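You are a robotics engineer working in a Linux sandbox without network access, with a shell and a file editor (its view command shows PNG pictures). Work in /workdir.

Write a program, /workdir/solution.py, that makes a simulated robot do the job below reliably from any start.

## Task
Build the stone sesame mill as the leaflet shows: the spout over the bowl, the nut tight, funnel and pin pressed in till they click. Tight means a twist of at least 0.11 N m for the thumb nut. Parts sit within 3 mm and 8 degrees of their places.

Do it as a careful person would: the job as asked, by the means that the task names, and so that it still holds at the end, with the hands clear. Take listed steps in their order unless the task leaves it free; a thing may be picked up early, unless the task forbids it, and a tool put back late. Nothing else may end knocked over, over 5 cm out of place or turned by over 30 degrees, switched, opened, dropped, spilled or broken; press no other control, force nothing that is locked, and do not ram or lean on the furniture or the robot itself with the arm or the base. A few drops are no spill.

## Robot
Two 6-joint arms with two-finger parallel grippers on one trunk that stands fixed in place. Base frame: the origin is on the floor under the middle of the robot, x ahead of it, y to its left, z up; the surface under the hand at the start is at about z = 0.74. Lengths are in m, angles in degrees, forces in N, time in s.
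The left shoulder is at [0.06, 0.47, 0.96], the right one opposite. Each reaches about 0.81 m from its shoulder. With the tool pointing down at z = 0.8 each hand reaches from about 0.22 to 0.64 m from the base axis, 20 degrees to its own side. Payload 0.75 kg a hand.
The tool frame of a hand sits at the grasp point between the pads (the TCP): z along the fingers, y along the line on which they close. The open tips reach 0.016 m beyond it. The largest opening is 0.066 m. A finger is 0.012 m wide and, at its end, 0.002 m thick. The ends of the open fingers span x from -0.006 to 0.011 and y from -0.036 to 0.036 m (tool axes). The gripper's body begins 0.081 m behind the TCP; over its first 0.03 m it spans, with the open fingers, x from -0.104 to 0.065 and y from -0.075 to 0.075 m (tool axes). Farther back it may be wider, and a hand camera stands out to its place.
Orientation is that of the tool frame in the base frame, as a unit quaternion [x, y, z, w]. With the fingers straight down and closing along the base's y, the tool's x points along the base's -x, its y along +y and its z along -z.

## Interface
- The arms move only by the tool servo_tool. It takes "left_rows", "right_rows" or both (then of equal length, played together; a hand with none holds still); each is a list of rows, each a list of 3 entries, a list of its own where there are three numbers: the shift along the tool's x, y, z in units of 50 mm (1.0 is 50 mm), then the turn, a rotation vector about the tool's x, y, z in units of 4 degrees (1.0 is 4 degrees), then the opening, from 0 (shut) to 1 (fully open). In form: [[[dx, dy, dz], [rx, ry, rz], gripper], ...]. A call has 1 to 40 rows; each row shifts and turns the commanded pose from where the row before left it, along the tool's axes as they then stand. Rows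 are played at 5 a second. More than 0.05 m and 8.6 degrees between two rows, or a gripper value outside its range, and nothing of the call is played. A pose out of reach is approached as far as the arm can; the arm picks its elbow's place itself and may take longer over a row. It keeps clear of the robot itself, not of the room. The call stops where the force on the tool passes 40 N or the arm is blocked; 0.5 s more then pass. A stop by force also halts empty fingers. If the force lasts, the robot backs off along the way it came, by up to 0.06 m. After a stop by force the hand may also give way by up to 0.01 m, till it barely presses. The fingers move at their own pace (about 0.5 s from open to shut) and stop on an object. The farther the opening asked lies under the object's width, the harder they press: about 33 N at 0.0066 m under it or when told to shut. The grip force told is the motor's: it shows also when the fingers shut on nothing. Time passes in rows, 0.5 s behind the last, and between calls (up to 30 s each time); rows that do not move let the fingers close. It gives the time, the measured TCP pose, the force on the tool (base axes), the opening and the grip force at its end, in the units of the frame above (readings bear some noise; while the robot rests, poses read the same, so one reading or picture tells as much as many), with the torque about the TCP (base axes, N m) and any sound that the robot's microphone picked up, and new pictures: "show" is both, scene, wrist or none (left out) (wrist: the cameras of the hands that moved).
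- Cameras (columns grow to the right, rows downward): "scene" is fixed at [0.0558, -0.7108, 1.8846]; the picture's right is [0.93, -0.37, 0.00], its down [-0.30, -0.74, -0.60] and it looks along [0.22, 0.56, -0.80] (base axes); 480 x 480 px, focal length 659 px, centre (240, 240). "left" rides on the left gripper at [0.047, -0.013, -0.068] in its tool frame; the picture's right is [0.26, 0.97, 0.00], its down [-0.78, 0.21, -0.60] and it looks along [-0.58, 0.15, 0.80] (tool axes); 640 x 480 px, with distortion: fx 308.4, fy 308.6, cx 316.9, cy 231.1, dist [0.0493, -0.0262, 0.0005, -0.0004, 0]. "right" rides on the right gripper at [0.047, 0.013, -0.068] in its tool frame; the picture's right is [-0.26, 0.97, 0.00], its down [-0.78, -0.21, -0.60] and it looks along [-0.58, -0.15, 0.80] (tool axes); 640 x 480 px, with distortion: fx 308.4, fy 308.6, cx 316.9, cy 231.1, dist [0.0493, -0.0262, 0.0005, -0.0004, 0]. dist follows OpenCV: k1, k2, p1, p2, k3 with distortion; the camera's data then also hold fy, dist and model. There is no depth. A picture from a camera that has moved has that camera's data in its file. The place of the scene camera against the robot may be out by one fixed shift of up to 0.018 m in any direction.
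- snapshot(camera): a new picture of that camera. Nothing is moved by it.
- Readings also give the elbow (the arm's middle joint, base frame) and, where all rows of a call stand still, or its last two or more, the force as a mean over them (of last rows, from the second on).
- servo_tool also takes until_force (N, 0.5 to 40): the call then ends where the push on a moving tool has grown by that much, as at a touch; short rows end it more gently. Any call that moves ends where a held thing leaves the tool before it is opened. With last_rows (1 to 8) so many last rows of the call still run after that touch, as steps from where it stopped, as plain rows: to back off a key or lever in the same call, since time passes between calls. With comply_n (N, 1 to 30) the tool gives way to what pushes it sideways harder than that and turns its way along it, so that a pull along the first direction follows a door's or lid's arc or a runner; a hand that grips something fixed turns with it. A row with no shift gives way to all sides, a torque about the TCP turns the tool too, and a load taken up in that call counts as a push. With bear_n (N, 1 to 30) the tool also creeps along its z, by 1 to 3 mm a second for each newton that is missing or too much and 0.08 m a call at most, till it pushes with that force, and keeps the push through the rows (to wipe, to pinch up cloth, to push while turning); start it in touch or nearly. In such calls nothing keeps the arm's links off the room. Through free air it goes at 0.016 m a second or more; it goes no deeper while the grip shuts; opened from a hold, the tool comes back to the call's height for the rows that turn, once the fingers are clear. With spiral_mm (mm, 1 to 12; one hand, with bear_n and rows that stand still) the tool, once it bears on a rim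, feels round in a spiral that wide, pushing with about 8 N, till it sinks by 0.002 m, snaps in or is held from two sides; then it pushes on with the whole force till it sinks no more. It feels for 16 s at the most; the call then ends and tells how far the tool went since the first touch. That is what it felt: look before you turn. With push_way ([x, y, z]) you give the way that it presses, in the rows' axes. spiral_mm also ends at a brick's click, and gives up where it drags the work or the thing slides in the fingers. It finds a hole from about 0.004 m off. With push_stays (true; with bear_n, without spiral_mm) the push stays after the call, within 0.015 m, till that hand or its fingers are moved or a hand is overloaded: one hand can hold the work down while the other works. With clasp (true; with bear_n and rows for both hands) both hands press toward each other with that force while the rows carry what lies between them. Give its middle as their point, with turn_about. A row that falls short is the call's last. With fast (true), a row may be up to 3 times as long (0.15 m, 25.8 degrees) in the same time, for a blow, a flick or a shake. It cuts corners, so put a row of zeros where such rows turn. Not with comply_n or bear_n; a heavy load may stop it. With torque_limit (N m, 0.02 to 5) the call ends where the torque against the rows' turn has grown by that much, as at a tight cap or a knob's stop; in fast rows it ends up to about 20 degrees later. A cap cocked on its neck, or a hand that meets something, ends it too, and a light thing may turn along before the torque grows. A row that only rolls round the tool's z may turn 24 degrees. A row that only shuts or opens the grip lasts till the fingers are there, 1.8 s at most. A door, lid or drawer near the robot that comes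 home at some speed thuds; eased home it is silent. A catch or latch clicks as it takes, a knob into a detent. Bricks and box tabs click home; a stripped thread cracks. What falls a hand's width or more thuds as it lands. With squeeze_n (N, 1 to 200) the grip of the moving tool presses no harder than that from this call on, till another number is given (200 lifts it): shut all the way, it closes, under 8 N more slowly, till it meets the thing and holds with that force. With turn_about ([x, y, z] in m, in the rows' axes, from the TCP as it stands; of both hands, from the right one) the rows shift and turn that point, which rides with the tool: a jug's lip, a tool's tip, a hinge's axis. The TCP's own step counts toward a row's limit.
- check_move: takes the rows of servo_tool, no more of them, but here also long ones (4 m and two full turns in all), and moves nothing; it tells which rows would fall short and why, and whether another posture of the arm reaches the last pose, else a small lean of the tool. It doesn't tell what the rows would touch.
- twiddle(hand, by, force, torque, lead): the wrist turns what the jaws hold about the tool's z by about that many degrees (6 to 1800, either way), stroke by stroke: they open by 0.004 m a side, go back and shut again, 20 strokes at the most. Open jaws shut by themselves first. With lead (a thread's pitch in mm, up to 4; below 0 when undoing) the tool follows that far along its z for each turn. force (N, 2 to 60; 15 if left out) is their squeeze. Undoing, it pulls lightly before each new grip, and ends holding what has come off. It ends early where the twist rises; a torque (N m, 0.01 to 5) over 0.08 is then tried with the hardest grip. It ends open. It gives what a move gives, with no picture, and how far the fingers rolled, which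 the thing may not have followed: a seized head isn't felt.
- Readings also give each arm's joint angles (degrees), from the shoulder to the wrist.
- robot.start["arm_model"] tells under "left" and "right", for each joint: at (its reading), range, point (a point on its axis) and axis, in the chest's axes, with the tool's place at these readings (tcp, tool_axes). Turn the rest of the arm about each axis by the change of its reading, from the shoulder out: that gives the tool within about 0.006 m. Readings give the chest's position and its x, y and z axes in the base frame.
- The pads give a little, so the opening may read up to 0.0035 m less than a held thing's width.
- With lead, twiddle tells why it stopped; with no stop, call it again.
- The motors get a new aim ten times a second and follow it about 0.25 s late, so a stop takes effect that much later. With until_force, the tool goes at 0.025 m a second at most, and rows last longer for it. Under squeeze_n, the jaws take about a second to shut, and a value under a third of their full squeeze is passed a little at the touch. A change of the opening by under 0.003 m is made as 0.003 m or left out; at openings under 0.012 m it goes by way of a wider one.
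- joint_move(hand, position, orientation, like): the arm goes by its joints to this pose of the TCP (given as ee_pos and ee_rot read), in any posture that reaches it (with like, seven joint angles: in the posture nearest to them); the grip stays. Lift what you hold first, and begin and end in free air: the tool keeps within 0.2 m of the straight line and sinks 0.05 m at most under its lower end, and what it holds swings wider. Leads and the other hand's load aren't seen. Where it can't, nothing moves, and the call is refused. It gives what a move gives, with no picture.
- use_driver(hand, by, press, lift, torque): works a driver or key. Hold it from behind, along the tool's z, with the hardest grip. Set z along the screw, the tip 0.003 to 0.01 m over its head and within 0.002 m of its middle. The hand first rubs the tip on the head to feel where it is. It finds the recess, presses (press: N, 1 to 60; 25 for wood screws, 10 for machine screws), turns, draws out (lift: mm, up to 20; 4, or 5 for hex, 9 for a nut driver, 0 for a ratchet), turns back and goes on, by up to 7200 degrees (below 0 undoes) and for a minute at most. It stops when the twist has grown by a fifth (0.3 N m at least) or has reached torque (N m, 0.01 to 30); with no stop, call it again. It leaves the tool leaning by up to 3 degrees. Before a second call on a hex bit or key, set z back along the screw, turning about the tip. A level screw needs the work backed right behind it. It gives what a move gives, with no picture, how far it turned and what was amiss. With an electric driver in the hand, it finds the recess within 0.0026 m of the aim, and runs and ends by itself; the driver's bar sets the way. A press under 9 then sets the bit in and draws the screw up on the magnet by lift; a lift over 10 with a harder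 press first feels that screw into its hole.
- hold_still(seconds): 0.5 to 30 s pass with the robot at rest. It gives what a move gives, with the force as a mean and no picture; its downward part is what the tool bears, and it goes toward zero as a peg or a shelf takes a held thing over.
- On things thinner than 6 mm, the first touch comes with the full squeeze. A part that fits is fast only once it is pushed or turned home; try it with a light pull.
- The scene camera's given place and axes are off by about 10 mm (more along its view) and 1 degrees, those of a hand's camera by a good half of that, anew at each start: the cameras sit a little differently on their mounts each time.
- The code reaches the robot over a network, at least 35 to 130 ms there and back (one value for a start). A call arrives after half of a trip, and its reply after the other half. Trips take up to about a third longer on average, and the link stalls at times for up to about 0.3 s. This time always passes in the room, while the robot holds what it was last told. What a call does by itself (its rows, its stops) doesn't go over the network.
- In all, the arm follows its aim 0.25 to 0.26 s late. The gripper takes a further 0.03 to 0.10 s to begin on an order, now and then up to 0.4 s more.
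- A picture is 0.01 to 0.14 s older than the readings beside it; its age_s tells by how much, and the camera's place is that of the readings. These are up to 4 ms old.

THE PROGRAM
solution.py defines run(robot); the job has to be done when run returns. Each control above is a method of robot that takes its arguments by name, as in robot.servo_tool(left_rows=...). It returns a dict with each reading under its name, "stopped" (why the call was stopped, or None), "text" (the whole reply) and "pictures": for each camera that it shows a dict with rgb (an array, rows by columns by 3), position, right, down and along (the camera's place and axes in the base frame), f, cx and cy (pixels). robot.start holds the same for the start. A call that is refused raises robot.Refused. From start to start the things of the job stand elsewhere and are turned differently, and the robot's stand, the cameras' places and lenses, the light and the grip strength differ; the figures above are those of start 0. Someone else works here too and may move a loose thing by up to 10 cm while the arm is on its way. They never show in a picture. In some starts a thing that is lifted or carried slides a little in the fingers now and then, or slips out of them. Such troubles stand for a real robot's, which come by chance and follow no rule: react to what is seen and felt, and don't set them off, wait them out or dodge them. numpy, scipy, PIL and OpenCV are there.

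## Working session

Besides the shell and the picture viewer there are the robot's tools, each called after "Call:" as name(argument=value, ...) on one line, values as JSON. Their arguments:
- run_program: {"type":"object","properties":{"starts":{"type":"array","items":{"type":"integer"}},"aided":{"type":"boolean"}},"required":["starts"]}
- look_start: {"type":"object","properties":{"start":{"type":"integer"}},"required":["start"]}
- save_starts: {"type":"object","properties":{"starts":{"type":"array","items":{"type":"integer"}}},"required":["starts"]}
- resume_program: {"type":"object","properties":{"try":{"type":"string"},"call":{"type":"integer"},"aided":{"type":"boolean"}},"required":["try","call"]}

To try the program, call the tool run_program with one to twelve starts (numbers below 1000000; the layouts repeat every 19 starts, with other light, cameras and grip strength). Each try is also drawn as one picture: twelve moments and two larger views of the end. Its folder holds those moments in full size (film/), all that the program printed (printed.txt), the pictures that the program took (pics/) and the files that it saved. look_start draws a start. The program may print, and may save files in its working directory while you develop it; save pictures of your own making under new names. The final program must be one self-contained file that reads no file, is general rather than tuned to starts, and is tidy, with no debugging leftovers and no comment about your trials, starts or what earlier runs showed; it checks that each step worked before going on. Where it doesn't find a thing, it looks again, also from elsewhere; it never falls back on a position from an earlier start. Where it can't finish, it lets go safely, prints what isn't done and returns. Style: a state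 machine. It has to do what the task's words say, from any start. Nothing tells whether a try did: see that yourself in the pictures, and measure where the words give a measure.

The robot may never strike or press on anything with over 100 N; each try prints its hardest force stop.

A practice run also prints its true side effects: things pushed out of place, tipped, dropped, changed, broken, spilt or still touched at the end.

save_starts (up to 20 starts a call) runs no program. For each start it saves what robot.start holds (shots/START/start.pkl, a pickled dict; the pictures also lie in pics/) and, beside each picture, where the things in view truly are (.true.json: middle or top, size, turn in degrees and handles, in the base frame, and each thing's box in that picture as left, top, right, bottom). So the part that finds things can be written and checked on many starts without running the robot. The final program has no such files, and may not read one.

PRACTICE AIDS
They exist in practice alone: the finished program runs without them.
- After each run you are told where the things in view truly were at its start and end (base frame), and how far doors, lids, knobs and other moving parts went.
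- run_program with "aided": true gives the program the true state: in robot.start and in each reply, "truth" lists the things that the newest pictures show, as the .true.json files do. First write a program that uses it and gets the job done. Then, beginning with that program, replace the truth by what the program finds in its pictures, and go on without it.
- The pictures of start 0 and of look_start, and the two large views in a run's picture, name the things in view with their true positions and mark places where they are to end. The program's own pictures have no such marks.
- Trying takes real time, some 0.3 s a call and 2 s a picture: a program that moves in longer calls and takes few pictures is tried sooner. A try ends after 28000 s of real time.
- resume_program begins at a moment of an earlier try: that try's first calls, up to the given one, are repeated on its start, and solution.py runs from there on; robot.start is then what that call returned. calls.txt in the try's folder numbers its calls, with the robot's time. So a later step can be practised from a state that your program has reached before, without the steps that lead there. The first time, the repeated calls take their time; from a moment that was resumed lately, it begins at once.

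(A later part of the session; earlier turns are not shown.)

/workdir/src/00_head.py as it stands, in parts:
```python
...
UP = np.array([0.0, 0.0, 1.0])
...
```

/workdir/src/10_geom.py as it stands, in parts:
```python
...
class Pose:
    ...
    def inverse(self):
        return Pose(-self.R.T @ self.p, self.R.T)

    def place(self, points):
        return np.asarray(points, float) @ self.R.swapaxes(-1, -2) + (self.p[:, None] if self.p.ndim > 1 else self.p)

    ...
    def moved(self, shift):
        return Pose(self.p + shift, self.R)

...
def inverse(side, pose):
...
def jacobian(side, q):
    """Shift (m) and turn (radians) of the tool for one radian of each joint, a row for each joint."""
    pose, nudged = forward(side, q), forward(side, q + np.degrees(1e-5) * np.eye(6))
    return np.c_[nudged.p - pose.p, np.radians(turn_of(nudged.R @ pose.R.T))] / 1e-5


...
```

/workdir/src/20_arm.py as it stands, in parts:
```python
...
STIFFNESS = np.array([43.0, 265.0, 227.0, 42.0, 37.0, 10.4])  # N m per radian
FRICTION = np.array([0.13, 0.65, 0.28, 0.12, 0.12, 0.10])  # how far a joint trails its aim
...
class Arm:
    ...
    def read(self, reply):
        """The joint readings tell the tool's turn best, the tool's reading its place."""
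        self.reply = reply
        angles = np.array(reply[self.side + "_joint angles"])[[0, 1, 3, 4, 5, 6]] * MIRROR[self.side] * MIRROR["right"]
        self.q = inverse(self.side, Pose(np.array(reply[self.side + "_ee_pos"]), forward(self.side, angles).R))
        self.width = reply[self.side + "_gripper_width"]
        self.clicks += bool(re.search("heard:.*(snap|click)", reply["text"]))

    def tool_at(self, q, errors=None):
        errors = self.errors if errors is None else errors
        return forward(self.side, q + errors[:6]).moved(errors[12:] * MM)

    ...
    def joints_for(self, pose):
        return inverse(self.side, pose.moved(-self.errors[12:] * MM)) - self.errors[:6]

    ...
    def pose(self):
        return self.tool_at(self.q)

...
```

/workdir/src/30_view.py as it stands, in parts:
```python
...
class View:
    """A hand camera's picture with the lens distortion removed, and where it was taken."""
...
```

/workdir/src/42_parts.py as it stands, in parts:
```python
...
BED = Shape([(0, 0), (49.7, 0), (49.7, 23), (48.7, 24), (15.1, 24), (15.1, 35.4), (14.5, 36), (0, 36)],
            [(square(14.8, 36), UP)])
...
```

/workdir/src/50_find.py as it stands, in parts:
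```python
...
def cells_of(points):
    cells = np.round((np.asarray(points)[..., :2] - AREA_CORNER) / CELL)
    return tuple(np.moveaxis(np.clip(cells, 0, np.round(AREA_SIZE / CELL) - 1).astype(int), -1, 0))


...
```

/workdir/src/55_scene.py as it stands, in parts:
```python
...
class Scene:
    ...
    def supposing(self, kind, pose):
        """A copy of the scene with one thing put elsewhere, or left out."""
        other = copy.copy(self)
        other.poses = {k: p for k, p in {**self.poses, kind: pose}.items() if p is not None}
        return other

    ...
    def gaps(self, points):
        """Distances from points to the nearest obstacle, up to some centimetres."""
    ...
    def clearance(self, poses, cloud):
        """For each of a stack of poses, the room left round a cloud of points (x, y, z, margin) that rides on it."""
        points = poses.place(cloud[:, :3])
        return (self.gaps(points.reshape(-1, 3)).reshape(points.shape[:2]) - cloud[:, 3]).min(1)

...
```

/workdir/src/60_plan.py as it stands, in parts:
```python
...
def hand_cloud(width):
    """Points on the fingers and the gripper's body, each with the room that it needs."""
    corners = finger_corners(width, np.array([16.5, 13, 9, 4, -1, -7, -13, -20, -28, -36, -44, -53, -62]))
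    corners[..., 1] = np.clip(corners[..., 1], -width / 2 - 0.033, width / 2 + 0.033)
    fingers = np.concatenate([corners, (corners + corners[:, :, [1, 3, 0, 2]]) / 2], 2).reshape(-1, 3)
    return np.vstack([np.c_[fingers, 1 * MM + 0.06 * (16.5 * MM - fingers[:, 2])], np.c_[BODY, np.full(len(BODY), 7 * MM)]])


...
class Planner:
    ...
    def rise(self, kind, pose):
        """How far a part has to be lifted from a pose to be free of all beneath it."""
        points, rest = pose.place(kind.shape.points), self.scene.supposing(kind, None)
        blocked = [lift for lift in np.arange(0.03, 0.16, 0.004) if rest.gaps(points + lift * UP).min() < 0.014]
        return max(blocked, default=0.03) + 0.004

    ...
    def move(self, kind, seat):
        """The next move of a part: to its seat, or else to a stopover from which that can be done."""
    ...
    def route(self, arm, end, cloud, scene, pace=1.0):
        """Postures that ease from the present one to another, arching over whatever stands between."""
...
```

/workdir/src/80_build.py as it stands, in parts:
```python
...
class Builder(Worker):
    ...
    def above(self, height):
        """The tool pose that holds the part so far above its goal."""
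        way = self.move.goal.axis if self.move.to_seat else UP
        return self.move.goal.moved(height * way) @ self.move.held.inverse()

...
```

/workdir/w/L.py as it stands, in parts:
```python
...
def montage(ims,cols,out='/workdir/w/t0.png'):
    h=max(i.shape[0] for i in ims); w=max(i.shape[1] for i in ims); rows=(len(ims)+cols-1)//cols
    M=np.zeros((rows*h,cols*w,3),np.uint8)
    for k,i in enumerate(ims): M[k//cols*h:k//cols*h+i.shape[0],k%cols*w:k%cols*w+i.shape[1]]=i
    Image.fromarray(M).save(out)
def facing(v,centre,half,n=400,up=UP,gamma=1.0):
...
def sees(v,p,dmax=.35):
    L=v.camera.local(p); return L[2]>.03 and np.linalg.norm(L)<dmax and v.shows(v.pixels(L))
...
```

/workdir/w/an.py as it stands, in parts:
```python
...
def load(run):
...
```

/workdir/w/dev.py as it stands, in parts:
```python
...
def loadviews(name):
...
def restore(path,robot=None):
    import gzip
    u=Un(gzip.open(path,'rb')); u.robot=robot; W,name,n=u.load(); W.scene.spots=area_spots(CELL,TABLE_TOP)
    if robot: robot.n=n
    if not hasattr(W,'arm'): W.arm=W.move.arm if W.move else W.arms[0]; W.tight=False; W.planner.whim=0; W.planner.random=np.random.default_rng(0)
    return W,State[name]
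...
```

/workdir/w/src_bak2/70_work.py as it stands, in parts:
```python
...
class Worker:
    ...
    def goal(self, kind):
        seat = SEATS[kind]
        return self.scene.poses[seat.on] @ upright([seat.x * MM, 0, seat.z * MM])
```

View /workdir/w/t0.png

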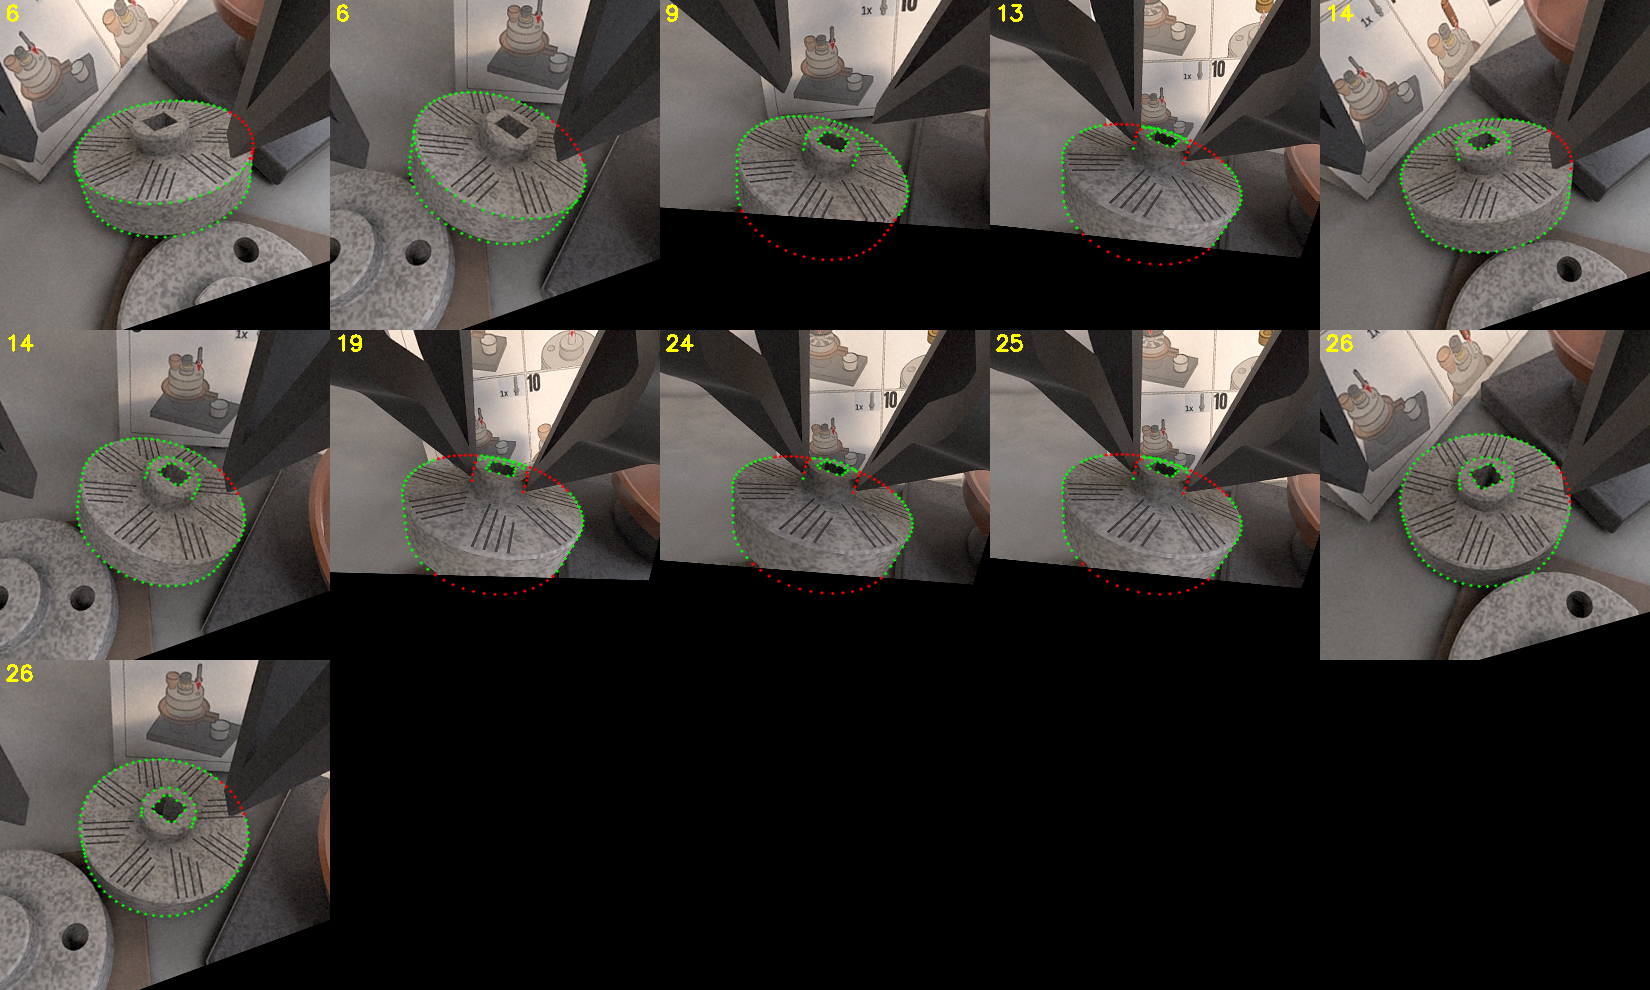

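```bash
cd /workdir; cat > /tmp/a.py <<'EOF'
exec(open('/workdir/w/L.py').read())
for f in sorted(glob.glob('runs/030_start43/ck/*_RECOVER_furrowed.pkl')+glob.glob('runs/030_start43/ck/*_ENTER_furrowed.pkl')):
    W,_=restore(f); a=W.arm; print(f[-30:],a.q.round(0),a.pose.p.round(3),a.reply[a.side+'_force'])
    if W.move and W.move.held:
        m=W.move; print('   goal q',a.joints_for(m.goal@m.held.inverse()).round(0),'start q',a.joints_for(W.scene.poses[bed]@m.grasp).round(0))
        P=(a.pose@m.held).place(BED.points); print('   gap part %.1f hand %.1f'%(1e3*W.scene.supposing(bed,None).gaps(P).min(),1e3*W.scene.supposing(bed,None).clearance(a.tool_at([a.q]),hand_cloud(a.width))[0]))
        J=jacobian(a.side,a.q); tau=np.radians(FRICTION)*STIFFNESS
        print('   worst friction force',max(np.linalg.norm(np.linalg.solve(J,tau*np.array(s))[:3]) for s in itertools.product((-1,1),repeat=6)).round(1))
EOF
export OMP_NUM_THREADS=1; python3 /tmp/a.py; sed -n 243,250p runs/030_start43/calls.txt | cut -c1-200; ls runs/030_start43/film
```

```text
43/ck/212_RECOVER_furrowed.pkl [-19.  40.  58. -14.  55.  25.] [0.6   0.244 0.978] [1.8, -1.7, 0.8]
   goal q [-32.  51.  61.  -4.  40.   3.] start q [ 24.  47.  87. -51.  47. 104.]
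   gap part 54.7 hand 83.2
   worst friction force 18.8
43/ck/219_RECOVER_furrowed.pkl [-25.  50.  55.  -0.  72. -32.] [0.55  0.249 0.885] [17.0, -8.2, -2.0]
43/ck/223_RECOVER_furrowed.pkl [-20.  54.  54.  -0.  67. -31.] [0.575 0.282 0.849] [18.9, -6.9, -3.6]
43/ck/227_RECOVER_furrowed.pkl [-20.  54.  53.  -0.  68. -32.] [0.576 0.282 0.851] [20.0, -7.2, -3.5]
43/ck/246_RECOVER_furrowed.pkl [-23.  54.  59.  10.  47.  -7.] [0.616 0.262 0.843] [-5.0, 2.0, -2.2]
   goal q [-37.  48.  71.  30.  28. -47.] start q [-23.  57.  60.  11.  45.  -8.]
   gap part 17.8 hand 28.8
   worst friction force 18.6
43/ck/274_RECOVER_furrowed.pkl [-21.  58.  52.   1.  56.   9.] [0.616 0.264 0.833] [-8.0, 2.7, -2.7]
   goal q [-34.  48.  69.  10.  29. -19.] start q [-21.  60.  52.   1.  53.   8.]
   gap part 14.5 hand 28.2
   worst friction force 20.7
43/ck/302_RECOVER_furrowed.pkl [-23.  54.  59.  10.  47.  -8.] [0.618 0.263 0.842] [-2.2, 1.1, -1.3]
   goal q [-37.  48.  71.  31.  29. -48.] start q [-23.  57.  60.  11.  44.  -9.]
   gap part 19.0 hand 28.0
   worst friction force 18.5
rt43/ck/335_ENTER_furrowed.pkl [-32.  40.  60.  -2.  44.   1.] [0.574 0.139 0.986] [-6.1, 4.4, -2.2]
   goal q [-32.  48.  70.  -4.  27.   3.] start q [-16.  54.  70. -20.  28.  39.]
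   gap part 24.6 hand 188.3
   worst friction force 18.3
243 492.2 s servo_tool
244 494.2 s servo_tool
245 494.2 s snapshot
246 495.4 s servo_tool
247 497.2 s servo_tool
248 498.0 s joint_move
249 499.8 s servo_tool
250 499.9 s snapshot
00_0s.png
01_56s.png
02_141s.png
03_232s.png
04_354s.png
05_539s.png
06_723s.png
07_940s.png
08_1168s.png
09_1415s.png
10_1685s.png
11_1950s.png
```

```bash
cd /workdir; cat > /tmp/a.py <<'EOF'
exec(open('/workdir/w/L.py').read())
for f in ['runs/030_start43/ck/246_RECOVER_furrowed.pkl','runs/030_start43/ck/274_RECOVER_furrowed.pkl']:
    W,_=restore(f); a=W.arm; m=W.move; pose=W.scene.poses[bed]; rise=W.planner.rise(bed,pose)
    a.goal=a.joints_for((pose@m.grasp).moved(rise*UP)); print('rise',rise,a.goal.round(1),a.tool_at(a.goal).p.round(3),'stopped at',a.q.round(1),a.pose.p.round(3))
    end=a.joints_for(W.above(W.planner.rise(bed,m.goal)+.008)); cloud=np.vstack([hand_cloud(a.width),np.pad(m.held.place(BED.points),((0,0),(0,1)))])
    sc=W.scene.supposing(bed,None); R=W.planner.route(a,end,cloud,sc,.6); T=a.tool_at(R)
    for q,p,c in zip(R,T.p,sc.clearance(T,cloud)): print(q.round(1),p.round(3),round(c*1e3,1))
    print({k.name:p.p.round(3) for k,p in W.scene.poses.items() if k in (base,pan,runner)})
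    c=W.scene.clutter; print([ (x,round(float(c[cells_of([x,.27,0])]),3)) for x in (.64,.66,.68,.7,.72,.74)])
EOF
export OMP_NUM_THREADS=1; python3 /tmp/a.py
```

```text
rise 0.034 [-22.9  54.1  58.4  10.   48.7  -6.9] [0.615 0.266 0.841] stopped at [-23.1  53.8  58.9   9.8  47.5  -7.3] [0.616 0.262 0.843]
[-23.2  49.5  58.5  10.1  48.6  -7.3] [0.622 0.261 0.889] 18.9
[-23.9  44.5  58.6  10.6  48.4  -8.6] [0.623 0.253 0.941] 71.8
[-25.   39.4  58.9  11.4  47.9 -10.7] [0.619 0.244 0.994] 70.3
[-26.5  34.6  59.2  12.3  47.4 -13.5] [0.61  0.233 1.044] 136.0
[-28.2  30.7  59.6  13.5  46.7 -16.6] [0.599 0.222 1.084] 165.6
[-30.1  28.1  60.   14.7  46.  -20. ] [0.587 0.21  1.11 ] 189.1
[-31.9  27.   60.4  15.9  45.3 -23.5] [0.578 0.196 1.12 ] 202.8
[-33.6  27.6  60.7  17.1  44.6 -26.6] [0.573 0.181 1.115] 205.2
[-35.1  29.4  61.1  18.   44.  -29.4] [0.57  0.166 1.095] 198.3
[-36.2  32.3  61.3  18.8  43.6 -31.5] [0.57  0.153 1.065] 184.7
[-36.9  35.9  61.5  19.3  43.3 -32.8] [0.571 0.144 1.028] 165.2
[-37.2  40.   61.5  19.4  43.2 -33.2] [0.573 0.14  0.984] 22.0
{'base': array([0.579, 0.14 , 0.744]), 'catch pan': array([0.578, 0.14 , 0.81 ]), 'runner stone': array([0.541, 0.339, 0.752])}
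[(0.64, 0.687), (0.66, 0.721), (0.68, 0.756), (0.7, 0.79), (0.72, 0.825), (0.74, 0.859)]
rise 0.034 [-20.8  57.5  50.5   1.1  57.4   8.7] [0.617 0.265 0.841] stopped at [-20.8  57.8  51.5   0.8  55.9   8.7] [0.616 0.264 0.833]
[-21.   52.8  50.6   1.2  57.2   8.3] [0.624 0.26  0.889] 19.3
[-21.7  47.7  51.    1.4  56.7   7.2] [0.625 0.253 0.942] 71.8
[-22.7  42.4  51.6   1.8  55.8   5.4] [0.621 0.243 0.995] 71.2
[-24.2  37.4  52.4   2.3  54.6   3. ] [0.612 0.233 1.044] 135.3
[-25.8  33.2  53.4   3.   53.3   0.3] [0.6   0.221 1.085] 166.4
[-27.6  30.2  54.4   3.6  51.9  -2.7] [0.588 0.209 1.111] 190.0
[-29.3  28.9  55.4   4.3  50.4  -5.6] [0.579 0.195 1.121] 203.4
[-30.9  29.1  56.3   4.9  49.1  -8.4] [0.573 0.18  1.115] 206.0
[-32.4  30.7  57.1   5.4  48.  -10.8] [0.571 0.166 1.095] 199.0
[-33.4  33.3  57.7   5.8  47.1 -12.6] [0.571 0.153 1.065] 184.2
[-34.1  36.8  58.1   6.1  46.5 -13.7] [0.572 0.144 1.027] 165.4
[-34.3  40.9  58.3   6.1  46.4 -14.1] [0.573 0.14  0.983] 22.0
{'base': array([0.579, 0.14 , 0.744]), 'catch pan': array([0.578, 0.14 , 0.81 ]), 'runner stone': array([0.541, 0.339, 0.752])}
[(0.64, 0.687), (0.66, 0.721), (0.68, 0.756), (0.7, 0.79), (0.72, 0.825), (0.74, 0.859)]
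```

View /workdir/runs/030_start43/film/05_539s.png

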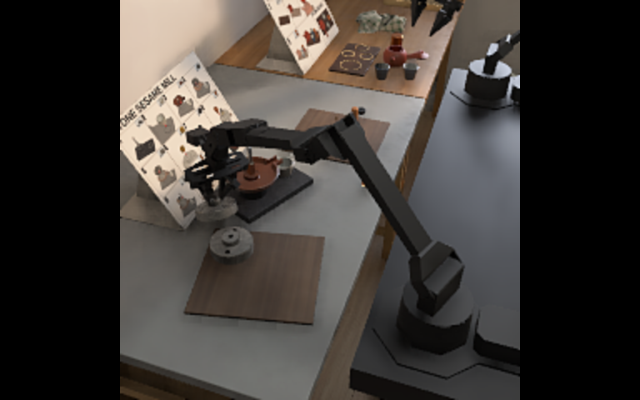

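```bash
cd /workdir; grep "seek handle" runs/030_start43/log.txt | cut -c1-200; cat > /tmp/a.py <<'EOF'
exec(open('/workdir/w/L.py').read())
arms,V,D=loadviews('runs/030_start43/v.pkl'); c=np.array([0.485,-0.033,0.748]); print(len(V))
vs=[v for v in V[-40:] if sees(v,c,.5)]; print(len(vs))
ims=[facing(v,c,.07,330)[0] for v in vs[-10:]]
montage(ims,5)
EOF
export OMP_NUM_THREADS=1; python3 /tmp/a.py; ls runs/030_start43/pics | wc -l; ls runs/030_start43/pics | tail -3
```

```text
   seek handle pin [([0.672, 0.201, 0.76], 0.171, 0.21, 0.087), ([0.57, 0.244, 0.75], 0.136, 0.16, 0.059), ([0.573, 0.226, 0.759], 0.135, 0.18, 0.065)]
   seek handle pin [([0.676, 0.178, 0.774], 0.157, 0.18, 0.071), ([0.57, 0.244, 0.75], 0.136, 0.16, 0.059), ([0.573, 0.226, 0.759], 0.135, 0.18, 0.065)]
   seek handle pin [([0.57, 0.244, 0.75], 0.136, 0.16, 0.059), ([0.573, 0.226, 0.759], 0.135, 0.18, 0.065), ([0.667, 0.229, 0.763], 0.131, 0.21, 0.075)]
   seek handle pin [([0.451, -0.08, 0.75], 0.176, 0.11, 0.046), ([0.353, -0.337, 0.757], 0.152, 0.14, 0.054), ([0.245, 0.127, 0.748], 0.141, 0.26, 0.099)]
   seek handle pin [([0.451, -0.08, 0.75], 0.176, 0.11, 0.046), ([0.353, -0.337, 0.757], 0.152, 0.14, 0.054), ([0.666, 0.21, 0.754], 0.135, 0.21, 0.078)]
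   seek handle pin [([0.451, -0.08, 0.75], 0.176, 0.11, 0.046), ([0.353, -0.337, 0.757], 0.152, 0.14, 0.054), ([0.555, 0.241, 0.751], 0.133, 0.17, 0.062)]
   seek handle pin [([0.668, 0.218, 0.762], 0.163, 0.21, 0.083), ([0.636, 0.213, 0.752], 0.144, 0.15, 0.057), ([0.682, 0.176, 0.754], 0.139, 0.16, 0.059)]
232
2
682
996_right.png
998_right.json
998_right.png
```

View /workdir/w/t0.png

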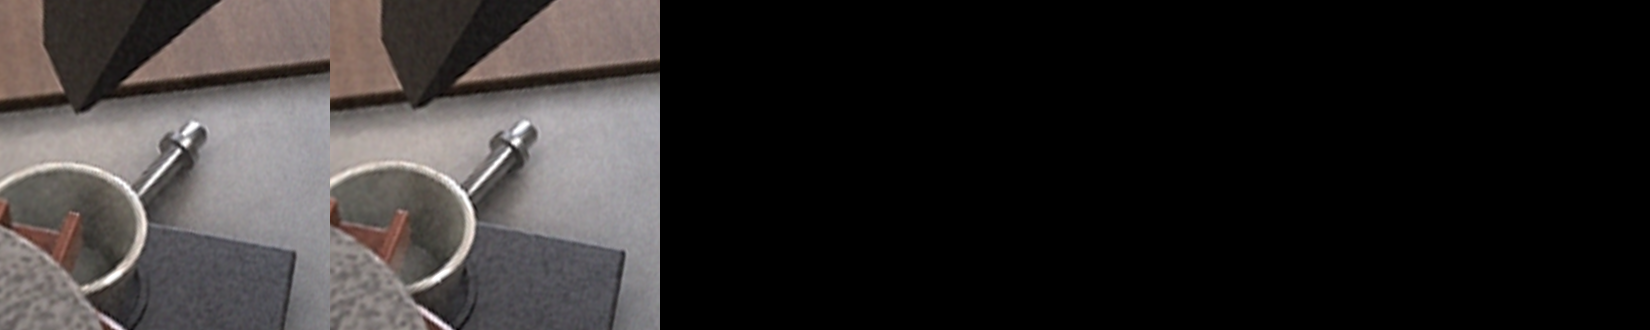

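```bash
cd /workdir; cat runs/030_start43/pics/998_right.json | head -c 700; echo; cat >> w/L.py <<'EOF'
def picviews(run,arms,lo,hi):
    import json,os
    out=[]
    for f in glob.glob(f'/workdir/runs/{run}/pics/*.png'):
        n,side=os.path.basename(f)[:-4].split('_')
        if lo<=int(n)<=hi and side!='scene':
            d=json.load(open(f[:-4]+'.json')); d['rgb']=np.array(Image.open(f).convert('RGB')); d['position']=np.array(d['position'])
            a=arms[side]; a.width=.066; out.append((int(n),View(a,d)))
    return [v for n,v in sorted(out,key=lambda e:e[0])]
EOF
grep -n "snapshot" runs/030_start43/calls.txt | awk -F'[: ]' '$2>880 && $2<1030{printf "%s ",$2}'
```

```text
{"position": [0.4737, -0.0687, 1.0768], "right": [0.9112, 0.3718, 0.1771], "down": [0.3553, -0.9272, 0.1181], "along": [0.2081, -0.0447, -0.9771], "f": 308.4, "cx": 316.9, "cy": 231.1, "fy": 308.6, "dist": [0.0493, -0.0262, 0.0005, -0.0004, 0], "model": "radial", "age_s": 0.034}
881 883 885 887 889 891 893 895 897 899 901 903 905 907 909 911 913 915 917 919 921 923 925 927 930 932 934 936 938 940 942 944 946 949 951 953 955 957 959 961 963 965 967 969 971 973 975 977 980 982 984 986 988 990 992 994 996 998 1000 1002 1005 1007 1009 1011 1013 1015 1017 1019 1021 1023 1025 1027 1029 
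```

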